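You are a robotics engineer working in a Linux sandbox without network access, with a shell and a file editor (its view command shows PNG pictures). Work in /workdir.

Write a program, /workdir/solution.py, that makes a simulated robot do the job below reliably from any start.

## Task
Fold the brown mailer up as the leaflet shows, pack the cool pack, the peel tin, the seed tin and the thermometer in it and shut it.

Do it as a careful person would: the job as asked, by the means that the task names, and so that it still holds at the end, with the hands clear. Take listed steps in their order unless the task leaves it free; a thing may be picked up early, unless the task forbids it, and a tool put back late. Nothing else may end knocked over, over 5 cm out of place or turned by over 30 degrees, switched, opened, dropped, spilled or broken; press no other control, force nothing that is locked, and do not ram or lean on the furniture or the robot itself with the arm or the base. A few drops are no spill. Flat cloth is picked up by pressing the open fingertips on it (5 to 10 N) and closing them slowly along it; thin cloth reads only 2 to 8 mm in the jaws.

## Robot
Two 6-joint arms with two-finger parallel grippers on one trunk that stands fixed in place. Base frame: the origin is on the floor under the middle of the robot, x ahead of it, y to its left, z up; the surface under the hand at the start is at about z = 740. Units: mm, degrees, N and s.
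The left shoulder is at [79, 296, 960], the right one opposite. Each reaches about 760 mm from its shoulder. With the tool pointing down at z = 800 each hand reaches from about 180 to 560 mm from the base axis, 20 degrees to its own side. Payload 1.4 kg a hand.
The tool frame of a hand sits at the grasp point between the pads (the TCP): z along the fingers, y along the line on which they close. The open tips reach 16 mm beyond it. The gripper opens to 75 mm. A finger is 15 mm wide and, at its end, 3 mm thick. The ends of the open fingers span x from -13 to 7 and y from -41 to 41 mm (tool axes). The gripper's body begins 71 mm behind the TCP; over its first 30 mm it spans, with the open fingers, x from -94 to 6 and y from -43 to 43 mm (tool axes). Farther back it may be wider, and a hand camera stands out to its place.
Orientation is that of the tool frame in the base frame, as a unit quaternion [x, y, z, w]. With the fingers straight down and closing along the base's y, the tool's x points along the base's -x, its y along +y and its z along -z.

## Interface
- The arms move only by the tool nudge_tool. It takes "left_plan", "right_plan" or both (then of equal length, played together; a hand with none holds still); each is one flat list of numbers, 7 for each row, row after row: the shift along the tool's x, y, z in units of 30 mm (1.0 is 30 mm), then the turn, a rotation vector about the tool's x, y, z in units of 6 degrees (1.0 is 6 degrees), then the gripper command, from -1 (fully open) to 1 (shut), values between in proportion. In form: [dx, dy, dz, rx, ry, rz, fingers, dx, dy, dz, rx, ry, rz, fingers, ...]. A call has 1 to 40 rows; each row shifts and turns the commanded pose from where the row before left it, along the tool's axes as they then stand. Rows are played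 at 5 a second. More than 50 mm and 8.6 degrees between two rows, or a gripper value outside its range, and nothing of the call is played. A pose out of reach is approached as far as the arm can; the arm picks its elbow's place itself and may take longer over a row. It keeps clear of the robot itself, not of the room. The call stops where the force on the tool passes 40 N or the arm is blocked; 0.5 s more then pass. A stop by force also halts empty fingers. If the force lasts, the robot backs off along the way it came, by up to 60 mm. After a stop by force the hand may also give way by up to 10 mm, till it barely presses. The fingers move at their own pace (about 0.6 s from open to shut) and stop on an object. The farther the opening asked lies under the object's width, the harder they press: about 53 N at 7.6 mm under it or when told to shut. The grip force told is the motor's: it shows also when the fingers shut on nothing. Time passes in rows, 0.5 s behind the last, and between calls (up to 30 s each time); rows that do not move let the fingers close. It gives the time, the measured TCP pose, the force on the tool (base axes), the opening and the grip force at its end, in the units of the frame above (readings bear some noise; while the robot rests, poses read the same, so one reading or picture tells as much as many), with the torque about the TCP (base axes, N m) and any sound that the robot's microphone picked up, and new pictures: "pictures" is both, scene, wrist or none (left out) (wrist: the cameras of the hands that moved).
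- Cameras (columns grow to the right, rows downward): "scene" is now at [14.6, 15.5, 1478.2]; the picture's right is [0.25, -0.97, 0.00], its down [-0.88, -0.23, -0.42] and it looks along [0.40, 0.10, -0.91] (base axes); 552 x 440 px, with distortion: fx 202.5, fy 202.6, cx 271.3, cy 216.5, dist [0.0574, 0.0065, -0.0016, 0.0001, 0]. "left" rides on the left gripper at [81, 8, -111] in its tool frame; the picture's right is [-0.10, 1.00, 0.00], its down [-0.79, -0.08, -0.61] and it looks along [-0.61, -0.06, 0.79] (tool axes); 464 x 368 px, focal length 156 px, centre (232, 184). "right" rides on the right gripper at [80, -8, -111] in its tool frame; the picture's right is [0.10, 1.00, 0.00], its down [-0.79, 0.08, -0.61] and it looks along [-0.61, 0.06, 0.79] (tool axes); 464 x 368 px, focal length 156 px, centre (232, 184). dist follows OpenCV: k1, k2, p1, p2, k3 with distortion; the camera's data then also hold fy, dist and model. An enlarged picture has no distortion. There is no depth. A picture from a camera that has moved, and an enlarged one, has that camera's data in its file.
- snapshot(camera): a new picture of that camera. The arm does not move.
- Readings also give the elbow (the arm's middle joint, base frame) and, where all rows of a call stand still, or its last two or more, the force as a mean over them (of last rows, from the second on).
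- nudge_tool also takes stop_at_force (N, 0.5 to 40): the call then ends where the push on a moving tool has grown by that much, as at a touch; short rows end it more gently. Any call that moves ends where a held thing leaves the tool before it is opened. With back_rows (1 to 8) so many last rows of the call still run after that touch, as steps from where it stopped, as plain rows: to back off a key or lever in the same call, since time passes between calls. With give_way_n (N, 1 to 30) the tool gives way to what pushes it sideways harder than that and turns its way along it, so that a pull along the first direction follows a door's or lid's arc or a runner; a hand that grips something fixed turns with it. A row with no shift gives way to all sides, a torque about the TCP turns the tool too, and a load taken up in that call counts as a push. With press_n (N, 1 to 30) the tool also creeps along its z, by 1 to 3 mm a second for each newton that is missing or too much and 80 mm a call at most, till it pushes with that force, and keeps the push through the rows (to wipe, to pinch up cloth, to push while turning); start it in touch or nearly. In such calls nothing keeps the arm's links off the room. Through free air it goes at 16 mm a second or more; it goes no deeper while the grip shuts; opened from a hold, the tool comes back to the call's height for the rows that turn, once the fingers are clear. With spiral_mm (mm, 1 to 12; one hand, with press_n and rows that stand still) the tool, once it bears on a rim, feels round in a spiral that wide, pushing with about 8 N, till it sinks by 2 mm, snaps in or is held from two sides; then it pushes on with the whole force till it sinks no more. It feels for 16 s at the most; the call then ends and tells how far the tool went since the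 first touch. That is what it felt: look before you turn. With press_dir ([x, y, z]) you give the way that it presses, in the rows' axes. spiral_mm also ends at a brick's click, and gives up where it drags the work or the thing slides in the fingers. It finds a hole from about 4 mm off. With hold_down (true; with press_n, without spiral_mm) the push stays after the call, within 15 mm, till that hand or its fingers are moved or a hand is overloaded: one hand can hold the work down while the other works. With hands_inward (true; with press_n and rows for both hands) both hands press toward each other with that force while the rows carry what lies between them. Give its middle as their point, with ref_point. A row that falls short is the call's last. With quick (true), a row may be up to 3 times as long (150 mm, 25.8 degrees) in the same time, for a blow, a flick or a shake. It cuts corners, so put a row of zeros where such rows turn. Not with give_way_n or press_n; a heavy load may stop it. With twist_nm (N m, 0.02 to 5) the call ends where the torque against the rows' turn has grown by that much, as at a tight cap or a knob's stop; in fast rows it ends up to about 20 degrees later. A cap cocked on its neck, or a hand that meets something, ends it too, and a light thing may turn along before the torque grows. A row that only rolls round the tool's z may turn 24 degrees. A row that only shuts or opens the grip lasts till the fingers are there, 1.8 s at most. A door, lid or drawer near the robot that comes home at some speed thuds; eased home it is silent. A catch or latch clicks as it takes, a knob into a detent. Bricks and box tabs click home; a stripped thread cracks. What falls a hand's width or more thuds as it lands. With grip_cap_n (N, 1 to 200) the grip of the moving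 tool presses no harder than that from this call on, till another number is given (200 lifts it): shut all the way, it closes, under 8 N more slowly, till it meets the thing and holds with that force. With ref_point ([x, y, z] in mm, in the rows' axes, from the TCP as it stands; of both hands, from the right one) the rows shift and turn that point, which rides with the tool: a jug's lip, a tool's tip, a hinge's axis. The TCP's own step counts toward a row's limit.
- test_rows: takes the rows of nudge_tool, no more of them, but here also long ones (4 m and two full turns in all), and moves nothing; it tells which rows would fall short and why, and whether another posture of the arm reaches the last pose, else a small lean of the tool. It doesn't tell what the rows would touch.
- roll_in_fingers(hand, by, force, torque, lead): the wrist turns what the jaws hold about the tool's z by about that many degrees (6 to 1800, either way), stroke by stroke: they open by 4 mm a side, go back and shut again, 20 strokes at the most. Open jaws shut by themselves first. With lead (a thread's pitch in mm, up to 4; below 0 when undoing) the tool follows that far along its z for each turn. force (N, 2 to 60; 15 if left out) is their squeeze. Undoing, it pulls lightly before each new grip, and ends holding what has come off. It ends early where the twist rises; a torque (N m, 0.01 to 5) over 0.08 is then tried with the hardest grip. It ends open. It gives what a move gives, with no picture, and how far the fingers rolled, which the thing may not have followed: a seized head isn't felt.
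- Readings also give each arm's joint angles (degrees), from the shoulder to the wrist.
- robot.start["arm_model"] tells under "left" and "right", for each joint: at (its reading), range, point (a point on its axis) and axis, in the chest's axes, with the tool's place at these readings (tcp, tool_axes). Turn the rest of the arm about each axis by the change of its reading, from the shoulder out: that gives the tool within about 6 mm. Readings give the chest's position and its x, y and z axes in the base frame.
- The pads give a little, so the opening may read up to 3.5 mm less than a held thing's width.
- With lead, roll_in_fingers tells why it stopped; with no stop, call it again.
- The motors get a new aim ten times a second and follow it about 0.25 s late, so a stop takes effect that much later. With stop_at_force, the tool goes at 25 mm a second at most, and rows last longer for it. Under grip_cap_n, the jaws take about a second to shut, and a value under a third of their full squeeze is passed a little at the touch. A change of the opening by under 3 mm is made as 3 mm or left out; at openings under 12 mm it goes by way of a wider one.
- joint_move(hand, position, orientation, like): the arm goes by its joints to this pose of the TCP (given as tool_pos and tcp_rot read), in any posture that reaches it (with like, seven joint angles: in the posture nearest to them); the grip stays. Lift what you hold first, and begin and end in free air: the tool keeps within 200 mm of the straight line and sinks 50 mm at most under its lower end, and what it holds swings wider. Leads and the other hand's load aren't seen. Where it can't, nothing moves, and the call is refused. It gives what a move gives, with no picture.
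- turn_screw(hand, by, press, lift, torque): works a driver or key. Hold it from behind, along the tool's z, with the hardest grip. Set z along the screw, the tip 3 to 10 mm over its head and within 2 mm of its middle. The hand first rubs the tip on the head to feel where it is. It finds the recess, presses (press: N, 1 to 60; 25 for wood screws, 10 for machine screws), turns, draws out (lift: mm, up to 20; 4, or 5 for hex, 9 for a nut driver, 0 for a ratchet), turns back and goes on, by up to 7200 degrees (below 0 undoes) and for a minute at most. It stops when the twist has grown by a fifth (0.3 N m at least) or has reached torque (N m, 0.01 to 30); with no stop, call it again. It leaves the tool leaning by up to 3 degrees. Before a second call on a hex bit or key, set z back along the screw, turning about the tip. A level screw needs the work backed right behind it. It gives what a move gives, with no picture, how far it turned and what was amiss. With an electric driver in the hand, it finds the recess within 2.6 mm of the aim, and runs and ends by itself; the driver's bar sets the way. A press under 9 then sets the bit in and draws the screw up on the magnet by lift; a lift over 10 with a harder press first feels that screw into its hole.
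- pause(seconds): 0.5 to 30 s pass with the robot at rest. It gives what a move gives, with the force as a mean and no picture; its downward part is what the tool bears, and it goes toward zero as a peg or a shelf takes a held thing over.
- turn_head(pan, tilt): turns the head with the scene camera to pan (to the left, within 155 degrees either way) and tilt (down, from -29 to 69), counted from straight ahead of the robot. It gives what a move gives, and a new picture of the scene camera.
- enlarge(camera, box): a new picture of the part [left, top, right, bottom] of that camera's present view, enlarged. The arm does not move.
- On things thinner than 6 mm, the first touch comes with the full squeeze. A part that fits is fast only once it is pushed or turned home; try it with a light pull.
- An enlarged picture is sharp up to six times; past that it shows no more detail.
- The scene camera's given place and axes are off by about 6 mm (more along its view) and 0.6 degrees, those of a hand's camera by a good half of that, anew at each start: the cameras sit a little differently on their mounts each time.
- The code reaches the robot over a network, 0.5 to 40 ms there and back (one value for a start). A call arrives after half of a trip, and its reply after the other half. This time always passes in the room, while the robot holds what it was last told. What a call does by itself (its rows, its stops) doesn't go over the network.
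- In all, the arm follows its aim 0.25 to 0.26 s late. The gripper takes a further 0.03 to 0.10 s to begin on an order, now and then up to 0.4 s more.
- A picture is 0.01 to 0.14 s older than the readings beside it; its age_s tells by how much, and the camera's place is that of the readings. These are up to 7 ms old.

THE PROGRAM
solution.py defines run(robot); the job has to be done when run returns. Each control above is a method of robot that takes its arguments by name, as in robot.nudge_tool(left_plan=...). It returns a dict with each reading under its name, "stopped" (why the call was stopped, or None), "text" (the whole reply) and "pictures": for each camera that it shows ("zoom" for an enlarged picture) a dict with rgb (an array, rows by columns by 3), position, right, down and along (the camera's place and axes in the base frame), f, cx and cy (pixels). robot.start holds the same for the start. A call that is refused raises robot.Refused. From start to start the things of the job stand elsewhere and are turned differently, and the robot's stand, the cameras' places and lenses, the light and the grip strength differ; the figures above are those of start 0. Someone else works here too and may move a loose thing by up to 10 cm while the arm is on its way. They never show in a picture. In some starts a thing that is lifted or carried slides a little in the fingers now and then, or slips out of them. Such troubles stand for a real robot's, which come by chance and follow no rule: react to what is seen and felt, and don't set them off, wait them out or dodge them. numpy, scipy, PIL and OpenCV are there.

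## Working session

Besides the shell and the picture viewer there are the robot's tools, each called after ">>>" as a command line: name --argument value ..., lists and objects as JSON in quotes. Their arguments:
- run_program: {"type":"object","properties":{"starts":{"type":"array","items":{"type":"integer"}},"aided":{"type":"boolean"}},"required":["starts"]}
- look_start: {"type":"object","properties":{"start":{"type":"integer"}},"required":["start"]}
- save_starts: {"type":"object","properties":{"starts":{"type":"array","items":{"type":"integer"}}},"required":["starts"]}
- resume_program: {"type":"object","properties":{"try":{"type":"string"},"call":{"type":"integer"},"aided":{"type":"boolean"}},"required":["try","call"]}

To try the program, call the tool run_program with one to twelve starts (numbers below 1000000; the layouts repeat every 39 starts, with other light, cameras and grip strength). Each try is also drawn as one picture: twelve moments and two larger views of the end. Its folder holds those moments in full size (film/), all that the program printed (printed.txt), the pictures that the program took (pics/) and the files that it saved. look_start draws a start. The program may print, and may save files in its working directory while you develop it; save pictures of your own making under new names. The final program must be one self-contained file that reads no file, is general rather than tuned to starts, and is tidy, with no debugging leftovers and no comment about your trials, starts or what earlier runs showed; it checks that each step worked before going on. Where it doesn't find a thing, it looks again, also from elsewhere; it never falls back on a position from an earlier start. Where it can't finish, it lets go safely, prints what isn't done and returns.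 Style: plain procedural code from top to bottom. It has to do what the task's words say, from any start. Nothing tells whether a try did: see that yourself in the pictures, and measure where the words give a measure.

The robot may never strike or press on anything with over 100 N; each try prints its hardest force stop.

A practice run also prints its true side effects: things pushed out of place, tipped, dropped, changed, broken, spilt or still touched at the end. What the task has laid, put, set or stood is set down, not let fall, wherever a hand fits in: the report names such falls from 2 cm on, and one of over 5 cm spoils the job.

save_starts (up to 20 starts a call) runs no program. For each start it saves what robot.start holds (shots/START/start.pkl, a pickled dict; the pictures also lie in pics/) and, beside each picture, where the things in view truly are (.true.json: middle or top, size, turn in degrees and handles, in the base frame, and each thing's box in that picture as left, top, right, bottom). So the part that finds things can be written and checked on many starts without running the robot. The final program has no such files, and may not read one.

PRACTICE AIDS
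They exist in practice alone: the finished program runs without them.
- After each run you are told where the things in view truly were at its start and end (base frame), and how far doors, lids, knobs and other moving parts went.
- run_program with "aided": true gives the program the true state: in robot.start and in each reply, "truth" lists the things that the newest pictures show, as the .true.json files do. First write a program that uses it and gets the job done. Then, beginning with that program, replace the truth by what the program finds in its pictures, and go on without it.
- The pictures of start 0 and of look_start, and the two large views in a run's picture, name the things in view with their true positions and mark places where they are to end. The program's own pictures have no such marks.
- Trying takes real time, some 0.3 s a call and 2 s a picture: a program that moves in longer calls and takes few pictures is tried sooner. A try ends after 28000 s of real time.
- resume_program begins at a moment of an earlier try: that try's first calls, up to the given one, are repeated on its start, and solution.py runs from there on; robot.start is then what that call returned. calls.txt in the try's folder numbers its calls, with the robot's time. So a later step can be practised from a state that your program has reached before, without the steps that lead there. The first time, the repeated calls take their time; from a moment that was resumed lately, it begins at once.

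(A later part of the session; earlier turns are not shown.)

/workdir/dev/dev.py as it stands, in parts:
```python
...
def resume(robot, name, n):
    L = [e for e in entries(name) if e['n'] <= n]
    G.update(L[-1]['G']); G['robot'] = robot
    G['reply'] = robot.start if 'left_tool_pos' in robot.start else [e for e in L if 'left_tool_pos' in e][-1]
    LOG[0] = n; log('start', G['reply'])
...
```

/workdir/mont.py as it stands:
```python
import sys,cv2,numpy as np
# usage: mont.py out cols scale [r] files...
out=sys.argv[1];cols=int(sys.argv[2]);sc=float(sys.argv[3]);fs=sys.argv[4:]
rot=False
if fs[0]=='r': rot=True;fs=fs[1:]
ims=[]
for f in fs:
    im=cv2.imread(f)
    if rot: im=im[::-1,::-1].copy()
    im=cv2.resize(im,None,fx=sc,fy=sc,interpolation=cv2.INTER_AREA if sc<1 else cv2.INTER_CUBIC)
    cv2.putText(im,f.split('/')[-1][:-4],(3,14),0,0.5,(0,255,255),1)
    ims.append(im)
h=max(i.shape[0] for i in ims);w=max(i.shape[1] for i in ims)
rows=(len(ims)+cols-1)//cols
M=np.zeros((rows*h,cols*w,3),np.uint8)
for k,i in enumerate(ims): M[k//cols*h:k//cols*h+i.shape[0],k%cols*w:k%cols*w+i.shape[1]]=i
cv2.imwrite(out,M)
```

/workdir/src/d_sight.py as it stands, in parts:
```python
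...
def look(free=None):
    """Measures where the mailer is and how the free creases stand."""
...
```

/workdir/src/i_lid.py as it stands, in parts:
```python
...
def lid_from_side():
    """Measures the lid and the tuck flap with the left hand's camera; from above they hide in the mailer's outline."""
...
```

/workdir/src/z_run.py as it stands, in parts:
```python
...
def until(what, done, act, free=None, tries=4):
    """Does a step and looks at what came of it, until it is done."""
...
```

```bash
cd /workdir && cat src/h_sides.py src/i_lid.py src/z_run.py; cat dev/dev.py build.py; cat tmp/r1.py
```

```text
# ---------------------------------------------------------------- the ears and the side walls
# From here on the front wall faces the robot; s is 1 for the right side and -1 for the left.

HAND = {1: 'right', -1: 'left'}
FRONT = np.array([0, -1, 0])


def hold_floor(s):
    """The other hand holds the mailer down for work on side s."""
    hold(HAND[-s], rot([0, 1, 0], -10 * s) @ axes([0, sn(22), -cs(22)], FRONT), (-30 * s, -12), 20)


def from_side(s, lean, yaw):
    """Fingers that point in from side s, turned by yaw toward the back."""
    return axes([-s * sn(lean) * cs(yaw), sn(lean) * sn(yaw), -cs(lean)], FRONT)


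def fold_ear(s, wall):
    hand, e, W = HAND[s], PANELS[wall][2][1], frames(G['folds'])[wall]
    first, clear, yaws = (-20, 8, [8, 40]) if wall == 'back' else (-14, 18, [0, 10])

    def way(angle, r=28, force=0, z=20, off=0):
        along, away = np.array([s * cs(angle), 0, sn(angle)]), np.array([s * sn(angle), 0, -cs(angle)])
        p = xf(W, [90 * s, (56.5 + z) * e, 1.4] + r * along + (7 + off) * away)
        F = [-force * s * sn(min(angle, 90)), -force * e * cs(min(angle, 90)), 0]
        return at_mailer(from_side(s, 57, np.interp(angle, [30, 145], yaws)), [*p[:2], z], TIP, F)

    travel({hand: way(first, 80, 0, 45, clear)})
    drive({hand: [way(first, r, 0, 20, clear) for r in (60, 40)] + [way(a, 38 - a / 9, .5 + a / 70) for a in range(0, 101, 20)]
           + [way(120, 30, 2.5), way(135, 36, 3.5), way(146, 42, 4.5)]}, 12)
    call('pause', seconds=6)
    dbg(peek('ear'))
    drive({hand: [way(125, 32), way(95), way(75, off=25, z=25), way(75, off=60, z=55)]}, 20)
    G['folds'][wall + ' ear' + END[s]] = 85


def straighten(s, wall):
    """Pushes the front or back wall upright again by its end."""
    e = PANELS[wall][2][1]

    def way(u, off, z=34, force=0):
        return at_mailer(from_side(s, 60, -8 if e > 0 else 20), [u * s, (64.5 + off) * e, z], TIP, [0, -force * e, 0])

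    travel({HAND[s]: way(150, 20, 55)})
    drive({HAND[s]: [way(120, 20), way(83, 20), way(83, -3, force=2)]}, 12, settle=1)
    drive({HAND[s]: [way(83, 12), way(150, 12, 55)]}, 20)
    G['folds'][wall] = 85


def at_side(s, r, z, lean, F=(0, 0), w=0, tip=0):
    """The inner fingertip r outside the side wall's crease and z over the table; or the point so far inward of it."""
    R = rot([0, s, 0], lean) @ axes([0, sn(20), -cs(20)], FRONT)
    return at_mailer(R, [(93.2 + r) * s, -14, z], (0, -(w / 2 + tip) * s * np.sign(R[0, 1]), 16), [s * F[0], 0, F[1]], w)


def on_inner(s, outer, top, inner, d, lean, force=0, w=0, tip=3):
    """A fingertip on the inner wall, d from its crease, when the side's three creases are folded by these angles."""
    angles = np.cumsum([outer, top, inner, -90])
    r, z = np.array([cs(angles), sn(angles)]) @ [58.1, 6.8, d, 1.4]
    return at_side(s, r, 1.4 + z, lean, (-force * cs(angles[3]), -force * sn(angles[3])), w, tip)


def crease_side(s):
    """Lifts the side by its inner wall, and then pushes close to the narrow top, which would else stay unfolded."""
    hand = HAND[s]
    travel({hand: at_side(s, 150, 50, 55)})
    drive({hand: [at_side(s, r, 11, 55, tip=3) for r in (132, 104)]}, 10)
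    drive({hand: [on_inner(s, a, 0, 20 + .3 * a, 37 + a / 15, 60, 1 + a / 50) for a in (10, 25, 40, 55, 70, 50, 25)]}, 15)
    dbg(peek('rest'))
    drive({hand: [on_inner(s, a, 0, 20, 11, 60, a / 30, 25) for a in (20, 40, 60, 75, 88)]}, 12)
    dbg(peek('up'))
    drive({hand: [on_inner(s, 90, a, 25 + a / 4, 11 + a / 40, 56 - a / 2, 4 + a / 16, 25, 3 - a / 28) for a in (20, 40, 60, 80)]}, 4, 4, 2)
    dbg(sh('top', hand), peek('top'))
    drive({hand: [on_inner(s, 90, 35, 15, 13, 35, 0, 25), on_inner(s, 65, 20, 15, 13, 50, 0, 30), at_side(s, 50, 90, 55, w=70)]}, 12)
    dbg(peek('rest'))


def roll_side(s):
    """One finger raises and backs the outer wall, the other rolls the inner wall over the ears until its tabs are home."""
    hand = HAND[s]

    def backing(outer, lean, w):
        return at_side(s, 46 * cs(outer) + 1.4 * sn(outer), 46 * sn(outer), lean, (-outer / 30, 0), w, -w)

    def rolling(angle, d, lean, force):
        return at_side(s, d * cs(angle), 61.5 + d * sn(angle), lean, (0, -force), (1 - d * cs(angle)) / cs(lean))

    travel({hand: drawn_back(backing(35, 58, 70), 40)})
    drive({hand: [backing(*a) for a in ((35, 58, 70), (55, 58, 70), (72, 55, 66), (89, 50, 60))]}, 12)
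    dbg(peek('up'))
    drive({hand: [rolling(*a) for a in ((153, 43, 44, 2), (170, 40, 32, 4), (195, 41, 18, 4), (222, 44, 4, 3))]}, 6, 4)
    dbg(peek('222'))
    drive({hand: [rolling(*a) for a in ((232, 41, 0, 0), (240, 36, 0, 0))]}, 4, 4, 1)
    dbg(sh('240', hand), peek('240'))
    drive({hand: at_side(s, -8.2, 33, 0, w=9.6)}, 2, settle=3)
    dbg(sh('shut', hand), peek('shut'))
    drive({hand: at_side(s, -8.2, 24, 0, (0, -10), 9.6)}, 3, settle=1)
    dbg(sh('seat', hand), peek('seat'))
    drive({hand: at_side(s, -18, 27, 0, w=30)}, 10, settle=2)
    drive({hand: at_side(s, -18, 85, 0, w=30)})
    G['folds'].update({'outer' + END[s]: 90, 'top' + END[s]: 85, 'inner' + END[s]: 95})


def press_home(s):
    """Presses on the top of a rolled side wall, which drives its tabs through their slots."""
    hand = HAND[s]
    travel({hand: at_side(s, -5, 85, 0)}, settle=2)
    drive({hand: [at_side(s, -5, 66, 0), at_side(s, -5, 62, 0, (0, -17))]}, 5, settle=1)
    bear(hand, 23)
    dbg(sh('press', hand), peek('press'))
    drive({hand: at_side(s, -5, 110, 0)})
# ---------------------------------------------------------------- the lid

def lid_frames(lid, tuck=0):
    return frames({'back': 89, 'lid': lid, 'tuck': tuck})


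def at_wing(s, lid, angle, w, r=40, off=0):
    """The side's hand astride the lid's edge, one fingertip behind the wing when that is folded by the angle."""
    R, depth = axes([-s * sn(62) * cs(5), -cs(62), -sn(62) * sn(5)], FRONT), 3.5 + off
    p = [s * (82.2 + r * cs(angle) + depth * sn(angle)), 178, 1.4 + r * sn(angle) - depth * cs(angle)]
    return moved(goal(R, p, (0, (w / 2 + 1.5) * np.sign(R[2, 1]), 16), w=w), G['B'] @ lid_frames(lid)['lid'])


def at_tuck(s, lid, tuck, w, off=0, force=0):
    """The side's hand astride the tuck flap, pushing down along the lid."""
    lean, F = 58 if s < 0 else 38, lid_frames(lid, tuck)
    g = drawn_back(goal(axes([-s * sn(lean), -cs(lean), 0], FRONT), [18 * s, 240, 1.4], w=w), off)
    return dict(moved(g, G['B'] @ F['tuck']), F=-force * (G['B'] @ F['lid'])[:3, 1])


def at_front(s, z, w):
    return at_mailer(aim(42, 90 + 90 * s), [58 * s, -57, z], w=w)


def take_lid(s):
    """The hand of side s takes the front wall, and the other hand the tuck flap."""
    hand, holder, lid, tuck = HAND[s], HAND[-s], fold('lid'), fold('tuck')
    travel({holder: [above(stay(holder, w=70), 260), at_tuck(-s, lid, tuck, 70, 85)], hand: at_front(s, 95, 40)})
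    drive({holder: at_tuck(-s, lid, tuck, 70), hand: at_front(s, 42, 40)}, 20)
    drive({holder: at_tuck(-s, lid, tuck, 0), hand: at_front(s, 42, 0)}, settle=3)
    dbg(sh('top', holder))
    if width(holder) < 1:
        raise Stopped('the tuck flap is not in the fingers')


def leave_lid(s, tuck):
    hand, holder = HAND[s], HAND[-s]
    drive({holder: at_tuck(-s, 5, tuck, 0)}, 15)
    drive({holder: at_tuck(-s, 5, tuck, 70), hand: stay(hand, w=40)}, settle=2)
    drive({holder: at_tuck(-s, 5, tuck, 70, 70), hand: drawn_back(stay(hand), 70, 10)})
    G['folds'].update(lid=0, tuck=tuck)


def fold_wing(s):
    """While the other hand keeps the lid upright, squeezes the wing flat on it so that it springs back square."""
    hand, holder, tuck = HAND[s], HAND[-s], fold('tuck')
    take_lid(s)
    drive({holder: [at_tuck(-s, a, tuck, 0, 0, f) for a, f in zip(np.linspace(fold('lid'), 13, 4), (0, 4, 10, 18))]}, 15)
    drive({hand: at_front(s, 42, 40)}, settle=1)
    drive({hand: drawn_back(at_front(s, 42, 40), 80, 10)})
    G['folds']['lid'] = 10
    look({'lid': (2, 18)})
    lid = fold('lid')
    travel({hand: [moved(at_wing(s, lid, 0, 50, 130, -60), shift(20 * UP)), at_wing(s, lid, 0, 50, 85, 14)]})
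    drive({hand: [at_wing(s, lid, 0, 50, 40, 12)] + [at_wing(s, lid, a, 50 + a / 7) for a in (0, 20, 40, 60, 80, 100, 115)]}, 12)
    drive({hand: [at_wing(s, lid, a, 40 * sn(a) + 3.5) for a in (120, 135, 150, 160)]}, 8, settle=2)
    call('pause', seconds=7)
    dbg(peek('wing'))
    drive({hand: [at_wing(s, lid, a, 40 * sn(a) + 8) for a in (140, 120, 100)]
           + [at_wing(s, lid, 80, 55), at_wing(s, lid, 80, 55, off=50)]}, 15)
    G['folds']['wing' + END[s]] = 92
    leave_lid(s, tuck)


def fold_tuck():
    """Sets the tuck flap's crease."""
    take_lid(-1)
    first = (fold('lid') + 4, fold('tuck') + 10)
    drive({'right': [at_tuck(1, *a, 0) for a in (first, (8, 40), (0, 62), (-10, 83), (-20, 100))]}, 12, 5, settle=2)
    dbg(peek('tuck'))
    drive({'right': [at_tuck(1, *a, 0) for a in ((-10, 80), (5, 60), (22, 50))]}, 12, 5)
    leave_lid(-1, 50)


def lid_from_side():
    """Measures the lid and the tuck flap with the left hand's camera; from above they hide in the mailer's outline."""
    travel({'left': at_mailer(axes([sn(40), 0, -cs(40)], FRONT), [-140, 65, 165])}, settle=1)
    p = hand_view('left')
    G['folds'] = fit_mailer(p, evidence(p), G['B'], G['folds'], {'lid': (-20, 92), 'tuck': (0, 110)})[1]
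    dbg(report('side', ['lid', 'tuck']))
    go_home('left')
    return fold('lid')


def tucking(lid, tuck, force=0, off=0, slack=0):
    """The right hand astride the lid's front crease: the near fingertip on the tuck flap, the far one on the lid."""
    F, lean = lid_frames(lid, tuck), lid - 27 + max(116 - tuck, 0) / 3
    R = axes([0, sn(lean), -cs(lean)], [1, 0, 0]) @ rot([0, -1, 0], 38)
    near, side = xf(F['tuck'], [0, 224 + np.interp(tuck, [50, 85], [44, 35]), -off]), np.sign(R[1, 1])
    w = min(xf(inv(F['lid']), near)[2] / -(side * R[:, 1] @ F['lid'][:3, 2]) + slack, 66)
    return at_mailer(R, near, (6, -side * w / 2, 16), -force * F['lid'][:3, 1], w)


def on_lid(lid, force=0, off=0):
    """The left hand's fingertips on the lid."""
    F, R = lid_frames(lid)['lid'], axes([sn(35), 0, -cs(35)], FRONT)
    return at_mailer(R, xf(F, [-50, 192, -off]), lowest(R), force * F[:3, 2])


def shut_lid():
    """One hand pinches the tuck flap in and brings it down behind the front wall, the other presses the lid home."""
    lid, tuck = fold('lid'), fold('tuck')
    travel({'right': [above(stay('right'), 260), drawn_back(tucking(lid, tuck, 0, 12, 35), 50)]})
    drive({'right': [tucking(lid, tuck, 0, off, 35) for off in (12, 0)]}, 15)
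    drive({'right': [tucking(max(a, lid + 3), *more) for a, *more in
                     ((0, 70, 2, 0, 25), (12, 90, 4, 0, 14), (13, 105, 6, 0, 8), (14, 118, 7, 0, 6), (16, 122, 5, 0, -1))]}, 8, 4)
    dbg(sh('pinch', 'right'), peek('pinch'))
    drive({'right': [tucking(a, 122, 1 + (a < 40), 0, -1) for a in (30, 50, 60, 70) if a > lid]}, 8, 4)
    dbg(sh('70', 'right'), peek('70'))
    travel({'left': [above(stay('left', w=0), 170), drawn_back(on_lid(70), 60)]})
    drive({'left': [on_lid(70, 0, 10), on_lid(72, 5)]}, 8, settle=1)
    dbg(sh('72', 'left'), peek('72'))
    drive({'right': [tucking(70, 104, 0, 2, 22), drawn_back(tucking(70, 104, 0, 6, 22), 70)]}, 8, 4)
    dbg(sh('free', 'left'), peek('free'))
    drive({'left': [on_lid(a, force) for a, force in ((80, 5), (90, 6), (90, 13))]}, 6)
    go_home('right')
    call('pause', seconds=4)
    dbg(sh('90', 'left'), peek('90'))
    drive({'left': [on_lid(90, 0, off) for off in (5, 70)]}, 15)
    G['folds'].update(lid=90, tuck=90)
# ---------------------------------------------------------------- the job

def until(what, done, act, free=None, tries=4):
    """Does a step and looks at what came of it, until it is done."""
    dbg(mark(what))
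    for _ in range(tries):
        if done():
            return
        try:
            act()
            go_home()
        except Stopped as why:
            dbg(say('FAILED', what, why))
            withdraw()
        look(free)
    if not done():
        raise Unfinished(what)


def begin(robot):
    G.update(robot=robot, reply=robot.start, heard='', eye=np.eye(4), B=flat(400, 0, 0), folds={}, things={}, packed=[],
             rounds=[], ends=[], dips={})
    dbg(log('start', robot.start))
    for hand in SIDE:
        G[hand] = dict(goal=goal(np.eye(3), UP, w=75), errors=np.zeros(21), trailing=np.zeros(6))
        take_stock(hand)
    go_home(out=480)
    head = call('turn_head', pan=0, tilt=60)['pictures']['scene']
    G['head'] = dict(head, pose=camera(head), size=np.array(head['rgb'].shape[1::-1]))
    p = overview()
    survey_table(p)
    search_mailer(p, 180)
    look()
    until('finding out where the hands are', lambda: G['rounds'], lambda: calibrate(FIRST_VIEWS))


def lay_out():
    """Moves the things out of the way and slides the blank crosswise before the robot."""
    s = 1 if abs(wrapped(place_of(G['B'])[2])) < 90 else -1
    target = flat(max(350, G['edge'] + 75), -60 * s, 90 - 90 * s)
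    swept = np.concatenate([xf(on_the_way(G['B'], target, t), card_points({}, 27))[:, :2] for t in np.linspace(0, 1, 9)])
    go_home(out=480)
    p = overview()
    for name in THINGS:
        G['things'][name] = np.r_[fit_thing(p, name, (460, 0), (290, 620))[0], 0]
    for name in THINGS:
        find(name)

    def aside(name):
        place = G['things'][name]
        return abs(place[1]) > 345 and norm(swept - place[:2], axis=1).min() > 40 + THINGS[name][0] / 2

    for name in sorted(THINGS, key=lambda name: -abs(G['things'][name][1])):
        until(f'moving the {name} aside', lambda: find(name) or aside(name), lambda: park(name, swept), tries=5)
    until('sliding the blank into place', lambda: lies_at(target, 20, 7), lambda: slide(target), tries=8)
    until('finding out where the hands are', lambda: len(G['rounds']) > 1, lambda: calibrate(SECOND_VIEWS))


def long_walls():
    lid_hand = 'left' if near_side()[0] < 0 else 'right'
    until('lifting the front wall', lambda: fold('front') > 13, lambda: pinch_up(OTHER[lid_hand], 'front', 35, 58), {'front': (0, 45)}, 6)
    until('lifting the tuck flap', lambda: fold('tuck') > 13, lambda: pinch_up(lid_hand, 'tuck', 0, 52.5), {'tuck': (0, 45)}, 6)
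    until('folding the back wall up', lambda: fold('back') > 77, lambda: raise_back(lid_hand),
          {'back': (0, 100), 'lid': (-45, 45), 'tuck': (0, 45)})
    until('folding the front wall up', lambda: fold('front') > 77, lambda: raise_front(OTHER[lid_hand]),
          {'front': (10, 100), 'back': (65, 100), 'lid': (-45, 20)})
    target = flat(max(390, G['edge'] + 75), 0, -90)
    until('turning the mailer to face the robot', lambda: lies_at(target, 18, 6), lambda: draw_round(lid_hand, target),
          {'front': (65, 100), 'back': (65, 100), 'lid': (-45, 20), 'tuck': (0, 45)})


def ears(s):
    names = {wall: wall + ' ear' + END[s] for wall in ('back', 'front')}

    def act():
        hold_floor(s)
        for wall, name in names.items():
            if fold(name) < 72:
                fold_ear(s, wall)
        go_home(HAND[s])
        let_go(HAND[-s])

    until(f'folding the{END[s]} ears in', lambda: min(map(fold, names.values())) >= 72, act,
          {'front': (60, 100), 'back': (60, 100), 'lid': (-45, 20), **dict.fromkeys(names.values(), (-15, 110))})


def side(s):
    outer, top, inner = (name + END[s] for name in ('outer', 'top', 'inner'))
    until(f'lifting the{END[s]} inner wall', lambda: fold(inner) > 12, lambda: pinch_up(HAND[s], inner, 10, 55.4, 32, 20), {inner: (0, 45)}, 6)

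    def act():
        hold_floor(s)
        for wall in 'back', 'front':
            if fold(wall) < 84:
                straighten(s, wall)
        if fold(outer) < 35:
            crease_side(s)
        roll_side(s)
        press_home(s)
        go_home(HAND[s])
        let_go(HAND[-s])

    until(f'folding the{END[s]} side wall', lambda: fold(outer) > 82 and fold(top) + fold(inner) > 165, act,
          {'front': (70, 100), 'back': (70, 100), 'lid': (-45, 20), outer: (0, 92), top: (0, 95), inner: (0, 105)})


def packing():
    for name, u, base in (('cool pack', -32, None), ('peel tin', 32, None), ('seed tin', 0, 'peel tin'), ('thermometer', 0, 'cool pack')):
        def packed():
            find(name)
            P = xf(inv(G['B']), placed(outline(name, 0, 0), G['things'][name][None, :3])[0])
            return abs(P[:, 0]).max() < 76 and -48 < P[:, 1].min() and P[:, 1].max() < 60

        until(f'packing the {name}', packed, lambda: pack(name, u, base), tries=6)
        G['packed'].append(name)


def closing():
    for s in END:
        wing = 'wing' + END[s]
        until(f'folding the{END[s]} wing', lambda: fold(wing) > 82, lambda: fold_wing(s), {'lid': (-45, 40), 'tuck': (0, 60), wing: (0, 120)})
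    until('folding the tuck flap', lambda: fold('tuck') > 38, fold_tuck, {'lid': (-30, 40), 'tuck': (0, 80)})
    until('shutting the lid', lambda: lid_from_side() > 85, shut_lid, {'lid': (-10, 91), 'tuck': (30, 100)})


STEPS = [lay_out, long_walls, lambda: ears(1), lambda: ears(-1), lambda: side(1), lambda: side(-1), packing, closing]


def run(robot):
    try:
        begin(robot)
        for step in STEPS:
            step()
    except Unfinished as what:
        print('Not done:', what)
import pickle, glob, time, sys
np.set_printoptions(precision=1, suppress=True, linewidth=170)
LOG = [0]
def dbg(*a): pass
def say(*a): print(LOG[0] - 1, *a)
def strip(b):
    if isinstance(b, dict): return {x: strip(y) for x, y in b.items() if x not in ('rgb', 'robot', 'arm_model') and not callable(y)}
    return b
def log(kind, r, **k):
    d = strip(r); d.update(k, kind=kind, n=LOG[0], G=strip({a: b for a, b in G.items() if a != 'reply'}))
    if not DRY:
        for c, p in r.get('pictures', {}).items(): cv2.imwrite(f'L{LOG[0]:03d}_{c}.png', p['rgb'][..., ::-1])
        pickle.dump(d, open('log.pkl', 'ab'))
    LOG[0] += 1
    if r.get('truth'): TRUTH[:] = r['truth']
    if r.get('stopped'): say('STOPPED', r['stopped'][:80])
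    if r.get('heard'): say('heard', r['heard'])
DRY = False; TRUTH = []
def mark(tag):
    LOG[0] -= 1; log('mark', dict(G['reply'], pictures={}, stopped=None, heard=None, truth=None), tag=tag); say('MARK', tag, 't=%.0f' % G['reply']['time'])
def entries(name):
    f = open(glob.glob(f'/workdir/runs/{name}*/log.pkl')[0], 'rb'); out = []
    while True:
        try: out.append(pickle.load(f))
        except EOFError: return out
def picture(name, e):
    c, p = next(iter(e['pictures'].items())); p = dict(p)
    p['rgb'] = cv2.imread(glob.glob(f"/workdir/runs/{name}*/L{e['n']:03d}_{c}.png")[0])[..., ::-1].copy(); return p
def resume(robot, name, n):
    L = [e for e in entries(name) if e['n'] <= n]
    G.update(L[-1]['G']); G['robot'] = robot
    G['reply'] = robot.start if 'left_tool_pos' in robot.start else [e for e in L if 'left_tool_pos' in e][-1]
    LOG[0] = n; log('start', G['reply'])
def true_state(truth):
    ang = {}; B = None
    for t in truth or []:
        if t['name'] == 'brown mailer': B = np.array([*t['centre'][:2], t['yaw'], t['tilt']])
        if 'now' in t and t['name'].startswith('brown'):
            w = t['name'].split()[2:]; s = ' ' + w[0] if w[0] in ('left', 'right') else ''; w = ' '.join(w[bool(s):])
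            ang[{'front wall': 'front', 'back wall': 'back', 'tuck flap': 'tuck', 'outer wall': 'outer', 'inner wall': 'inner', 'wall top': 'top', 'lid wing': 'wing'}.get(w, w) + s] = t['now']
    return B, ang, {t['name']: t for t in truth or [] if 'centre' in t}
def short(k): return ''.join(w[0] for w in k.split()[:-1]) + k.split()[-1][0].upper() if ' ' in k else k
def report(tag, names=None):
    B, ang, _ = true_state(TRUTH); b = place_of(G['B'])
    off = '' if B is None else 'err %s tilt %d' % (np.array([*(b - B[:3])[:2], wrapped(b[2] - B[2])]), B[3])
    say(tag, b.round(), off, ' '.join(f"{short(k)}:{G['folds'].get(k, 0):.0f}" + (f'/{ang[k]:.0f}' if k in ang else '') for k in PANELS
                                      if (names is None or k in names) and abs(G['folds'].get(k, 0)) + abs(ang.get(k, 0)) > 3 or abs(G['folds'].get(k, 0) - ang.get(k, G['folds'].get(k, 0))) > 8))
def report_item(name):
    t = true_state(TRUTH)[2].get(name); p = G['things'].get(name)
    say(name, p if p is None else p.round(), *([] if t is None else ['true', t['centre'], t['yaw'], t['tilt']]))
def sh(tag, hand):
    g = stay(hand); Bi = inv(G['B']); p = xf(Bi @ where(hand), g['point'])
    say(tag, hand[0], p, 'miss', p - xf(Bi @ g['T'], g['point']), 'F', Bi[:3, :3] @ G['reply'][hand + '_contact_force'], 'w', width(hand), 'ff', G['reply'][hand + '_finger_force'])
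def peek(tag=''):
    if not PEEK: return
    zoom(xf(G['B'], [0, 20, 50]), 230); B, ang, _ = true_state(TRUTH)
    say('peek', tag, B, ' '.join(f'{short(n)}:{a:.0f}' for n, a in sorted(ang.items()) if abs(a) > 1.5))
PEEK = False
import sys, glob, re
src = '\n\n'.join(open(f).read().strip('\n') + '\n' for f in sorted(glob.glob('/workdir/src/*.py')))
if sys.argv[1:] == ['final']:
    src = ''.join(l for l in src.splitlines(True) if not l.lstrip().startswith('dbg('))
    assert 'dbg' not in src
else:
    src += '\n' + open('/workdir/dev/dev.py').read() + ''.join('\n' + open(f).read() for f in sys.argv[1:])
open('/workdir/solution.py', 'w').write(src)
compile(src, 'solution.py', 'exec')
PEEK = True
def run(robot):
    resume(robot, '074_start24', 470)
    look({'lid': (-10, 91), 'tuck': (30, 100)})
    try: until('shutting the lid', lambda: lid_from_side() > 85, shut_lid, {'lid': (-10, 91), 'tuck': (30, 100)}, 1)
    except Unfinished: print('no')
```

```bash
cd /workdir; ls runs | tail -20; cat > tmp/r1.py <<'E'
PEEK = True
def run(robot):
    resume(robot, '074_start24', 458)
    look({'lid': (-30, 40), 'tuck': (0, 80)})
    try: until('shutting the lid', lambda: lid_from_side() > 85, shut_lid, {'lid': (-10, 91), 'tuck': (30, 100)}, 1)
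    except Unfinished: print('no')
E
python3 build.py tmp/r1.py; grep -n "458\|459\|457" runs/074_start24/calls.txt | head
```

```text
060_start24
061_start24
062_start24
063_start24
064_start24
065_start24
066_start24
067_start24
068_start24
069_start14
069_start22
069_start36
069_start6
070_start24
071_start24
072_start24
073_start24
074_start24
075_start24
076_start24
245:245 458.1 s nudge_tool
246:246 459.4 s nudge_tool
457:457 829.5 s nudge_tool
458:458 829.5 s enlarge
459:459 835.6 s nudge_tool
```

>>> resume_program --try "074_start24" --call 458 --aided true

```text
start 24: the program ran to its end; ended at 898 s after 28 calls; force stops 0; side effects: none; picture: runs/077_start24/film.png
truly, at the start (base frame, mm): brown mailer middle [415.0, -8.0, 741.0], turned -72.0 degrees; cool pack middle [483.0, 480.0, 749.0], turned -146.0 degrees; brown mailer inside top [419.0, -6.0, 743.0], turned -72.0 degrees; peel tin middle [507.0, 230.0, 749.0], turned -20.0 degrees; seed tin middle [605.0, -152.0, 749.0], turned -138.0 degrees; thermometer middle [508.0, -346.0, 748.0], turned -20.0 degrees; brown mailer right front ear middle [372.0, -143.0, 741.0], turned to -0.0 degrees (shut 90.0, open 0.0); brown mailer left inner wall middle [357.0, 170.0, 741.0], turned to 0.0 degrees (shut 90.0, open 0.0); brown mailer right inner wall middle [474.0, -185.0, 741.0], turned to 0.0 degrees (shut 90.0, open 0.0); brown mailer right wall top middle [464.0, -155.0, 741.0], turned to 0.0 degrees (shut 90.0, open 0.0); brown mailer left wall top middle [367.0, 139.0, 741.0], turned to 0.0 degrees (shut 90.0, open 0.0); brown mailer right outer wall middle [454.0, -124.0, 741.0], turned to -0.0 degrees (shut 90.0, open 0.0)
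truly, at the end (base frame, mm): brown mailer middle [418.0, -7.0, 741.0], turned -90.0 degrees; cool pack middle [423.0, 28.0, 752.0], turned -180.0 degrees; peel tin middle [423.0, -37.0, 752.0], turned 12.0 degrees; seed tin middle [422.0, -40.0, 770.0], turned -106.0 degrees; thermometer middle [439.0, 23.0, 769.0], turned -4.0 degrees; brown mailer right wall top middle [418.0, -97.0, 800.0], turned to 88.4 degrees (shut 90.0, open 0.0); brown mailer right lid wing middle [415.0, -87.0, 814.0], turned to 95.6 degrees (shut 90.0, open 0.0); brown mailer right outer wall middle [418.0, -100.0, 771.0], turned to 89.5 degrees (shut 90.0, open 0.0); brown mailer left wall top middle [418.0, 84.0, 800.0], turned to 86.6 degrees (shut 90.0, open 0.0); brown mailer left front ear middle [387.0, 83.0, 769.0], turned to 89.5 degrees (shut 90.0, open 0.0); brown mailer left lid wing middle [415.0, 73.0, 814.0], turned to 95.2 degrees (shut 90.0, open 0.0); brown mailer right inner wall middle [418.0, -93.0, 771.0], turned to 90.8 degrees (shut 90.0, open 0.0); brown mailer left outer wall middle [418.0, 87.0, 771.0], turned to 89.5 degrees (shut 90.0, open 0.0); brown mailer left inner wall middle [418.0, 80.0, 771.0], turned to 92.6 degrees (shut 90.0, open 0.0); brown mailer tuck flap middle [362.0, -7.0, 876.0], turned to 0.1 degrees (shut 90.0, open 0.0); brown mailer front wall middle [362.0, -7.0, 770.0], turned to 89.8 degrees (shut 90.0, open 0.0)
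truly, parts that move: brown mailer right front ear turns from 90 (shut) to 0 (open) degrees: -0 at the start, -0 to 89.5 on the way, 89.5 at the end; brown mailer left inner wall turns from 90 (shut) to 0 (open) degrees: 0 at the start, 0 to 92.6 on the way, 92.6 at the end; brown mailer right inner wall turns from 90 (shut) to 0 (open) degrees: 0 at the start, 0 to 90.8 on the way, 90.8 at the end; brown mailer right wall top turns from 90 (shut) to 0 (open) degrees: 0 at the start, 0 to 88.8 on the way, 88.4 at the end; brown mailer left wall top turns from 90 (shut) to 0 (open) degrees: 0 at the start, 0 to 86.8 on the way, 86.6 at the end; brown mailer right outer wall turns from 90 (shut) to 0 (open) degrees: -0 at the start, -0 to 89.5 on the way, 89.5 at the end; brown mailer left lid wing turns from 90 (shut) to 0 (open) degrees: 95.3 at the start, 95.2 to 95.3 on the way, 95.2 at the end; brown mailer left outer wall turns from 90 (shut) to 0 (open) degrees: 89.5 at the start, 89.5 to 89.5 on the way, 89.5 at the end
459 look [399.  -1. -86.] err [-3.6 -1.3 -0.1] tilt 0 lid:5 tuck:52/51
459 MARK shutting the lid t=830
461 side [399.  -1. -86.] err [-3.6 -1.3 -0.1] tilt 0 lid:5/1 tuck:51/51
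465 pinch r [  0.3  20.5 140.7] miss [ 0.3 16.3  0.2] F [-0.7  4.4  8.6] w 36.7 ff 20.7
466 peek pinch [396.   2. -88.   0.] back:91 iL:93 iR:91 lid:-5 oR:90 tL:87 tR:89 tuck:41 wL:95 wR:96
467 70 r [ -0.1 -21.7  80.7] miss [-0.1 17.8 16.8] F [ 1.1 -3.  10.2] w 37.2 ff 29.3
468 peek 70 [397.   1. -87.  14.] back:90 front:90 feR:90 iR:91 lid:65 tL:87 tR:89 tuck:45 wL:95 wR:96
470 STOPPED stopped in row 10 (right hand): the held thing left the tool; the commanded pose
471 72 l [-50.7 -19.7  82.7] miss [-0.7 -4.3 -3.2] F [-1.2 -2.2  3.1] w 0.0 ff 41.4
472 peek 72 [419.  -5. -91.   1.] front:90 feR:90 iL:93 lid:77 oL:90 tL:87 tR:88 tuck:-19 wL:95 wR:96
473 free l [-50.6 -18.8  82.5] miss [-0.6 -3.4 -3.4] F [-1.7 -4.5  2.1] w 0.0 ff 41.3
474 peek free [418.  -6. -90.   0.] back:91 front:90 iL:93 lid:76 oL:90 tL:87 tR:88 wL:95 wR:96
478 90 l [-52.3 -23.1  58. ] miss [-2.3 -3.  -4.1] F [-5.8 -0.7 13.4] w 0.0 ff 40.7
479 peek 90 [418.  -7. -90.   0.] back:91 front:90 iL:93 lid:88 oL:90 tL:87 tR:88 wL:95 wR:96
483 look [414.  -8. -91.] err [-3.9 -1.4 -0.8] tilt 0 lid:54 tuck:73
485 side [414.  -8. -91.] err [-3.9 -1.4 -0.8] tilt 0 lid:56/54 tuck:12/0
no
```

```bash
cd /workdir && ls runs/077_start24/ runs/077_start24/film; cat runs/075_start24/printed.txt; cat runs/077_start24/calls.txt | tail -30; python3 mont.py tmp/m.png 3 1 runs/077_start24/L466_zoom.png runs/077_start24/L468_zoom.png runs/077_start24/L472_zoom.png
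```

```text
runs/077_start24/:
L458_zoom.png
L459_zoom.png
L461_left.png
L466_zoom.png
L468_zoom.png
L472_zoom.png
L474_zoom.png
L479_zoom.png
L483_zoom.png
L485_left.png
calls.txt
film
film.png
log.pkl
pics
printed.txt
solution.py

runs/077_start24/film:
00_830s.png
01_830s.png
02_830s.png
03_876s.png
04_876s.png
05_876s.png
06_876s.png
07_876s.png
08_876s.png
09_898s.png
10_898s.png
11_898s.png
459 look [399.  -1. -86.] err [-3.6 -1.3 -0.1] tilt 0 lid:5 tuck:50
464 pinch r [  0.7   4.6 139.6] miss [ 0.7  0.3 -1. ] F [-1.5  6.2  3.6] w 32.8 ff 2.4
465 peek pinch [403.   0. -86.   0.] back:90 front:90 iL:92 lid:16 oL:90 tL:87 tR:89 tuck:125 wL:95 wR:96
466 69 r [  1.  -41.3  63.6] miss [ 1.  -1.9 -2. ] F [ 1.1 -0.6  5.6] w 33.0 ff 2.4
468 peek 69 [407.   2. -86.   0.] front:90 feR:90 iL:92 iR:91 lid:70 oL:90 tL:87 tR:89 tuck:122 wL:95 wR:96
469 open r [-3.1 -4.2 91.8] miss [-3.1  4.7  5.5] F [-1.8  2.7 -1.2] w 48.9 ff 1.1
471 peek open [416.   4. -87.   0.] front:89 feR:90 iL:92 lid:66 oL:90 tL:87 tR:89 tuck:104 wL:95 wR:96
472 open r [-3.4  0.  89.1] miss [-3.4  9.8  5.2] F [ 1.4 -2.3  3.2] w 66.3 ff 1.1
474 peek open [414.   4. -88.   0.] front:89 feR:90 iL:92 lid:66 oL:90 tL:87 tR:89 tuck:104 wL:95 wR:96
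475 push r [-0.  -8.9 74.4] miss [-0.   3.6  0. ] F [ 1.1 -3.9  1.7] w 66.3 ff 0.5
477 peek push [411.   3. -88.   0.] front:89 feR:90 iL:92 iR:91 lid:78 oL:90 tL:87 tR:89 tuck:99 wL:95 wR:96
478 push r [  0.9 -13.4  60. ] miss [ 0.9  0.7 -1.9] F [0.5 0.3 3.7] w 66.3 ff 1.1
480 peek push [410.   2. -88.   0.] front:89 feR:90 iR:91 lid:89 oL:90 oR:90 tL:87 tR:89 tuck:90 wL:95 wR:96
481 push r [  2.3 -15.9  55.9] miss [ 2.3 -1.8 -6. ] F [ 1.7 -2.9 10. ] w 66.3 ff 0.3
483 peek push [410.   2. -88.   0.] front:89 feR:90 iR:91 lid:91 oL:90 oR:90 tL:87 tR:89 tuck:88 wL:95 wR:96
485 off r [  3.6 -16.   64.2] miss [ 3.6 -2.1 -2.7] F [-1.3  0.7 -3.5] w 66.3 ff 0.0
487 peek off [410.   2. -88.   0.] front:89 feR:90 iL:92 iR:91 lid:91 oL:90 oR:90 tL:87 tR:89 tuck:88 wR:96
488 off r [  0.4 -13.5  86.9] miss [ 0.4  0.1 -0. ] F [-0.1  0.5 -3.5] w 66.3 ff 0.1
490 peek off [410.   2. -88.   0.] front:89 feR:90 iL:92 iR:91 lid:91 oL:90 tL:87 tR:89 tuck:88 wL:95 wR:96
491 off r [ -0.8 -11.9 132.4] miss [-0.8  0.9  0.4] F [-0.2  0.5 -3.2] w 66.3 ff 0.1
493 peek off [410.   2. -88.   0.] front:89 feR:90 iL:92 iR:91 lid:91 oL:90 tL:87 tR:89 tuck:88 wL:95 wR:96
457 829.5 s nudge_tool
458 829.5 s enlarge
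459 829.8 s enlarge
460 836.7 s nudge_tool
461 836.7 s snapshot
462 844.0 s nudge_tool
463 847.1 s nudge_tool
464 849.1 s nudge_tool
465 851.9 s nudge_tool
466 852.0 s enlarge
467 855.8 s nudge_tool
468 855.9 s enlarge
469 858.3 s nudge_tool
470 861.7 s nudge_tool
471 862.6 s nudge_tool
472 862.7 s enlarge
473 865.8 s nudge_tool
474 865.9 s enlarge
475 867.6 s nudge_tool
476 870.6 s nudge_tool
477 871.4 s joint_move
478 875.9 s pause
479 876.0 s enlarge
480 878.0 s nudge_tool
481 880.0 s nudge_tool
482 880.7 s joint_move
483 880.8 s enlarge
484 889.1 s nudge_tool
485 889.2 s snapshot
486 897.6 s nudge_tool
```

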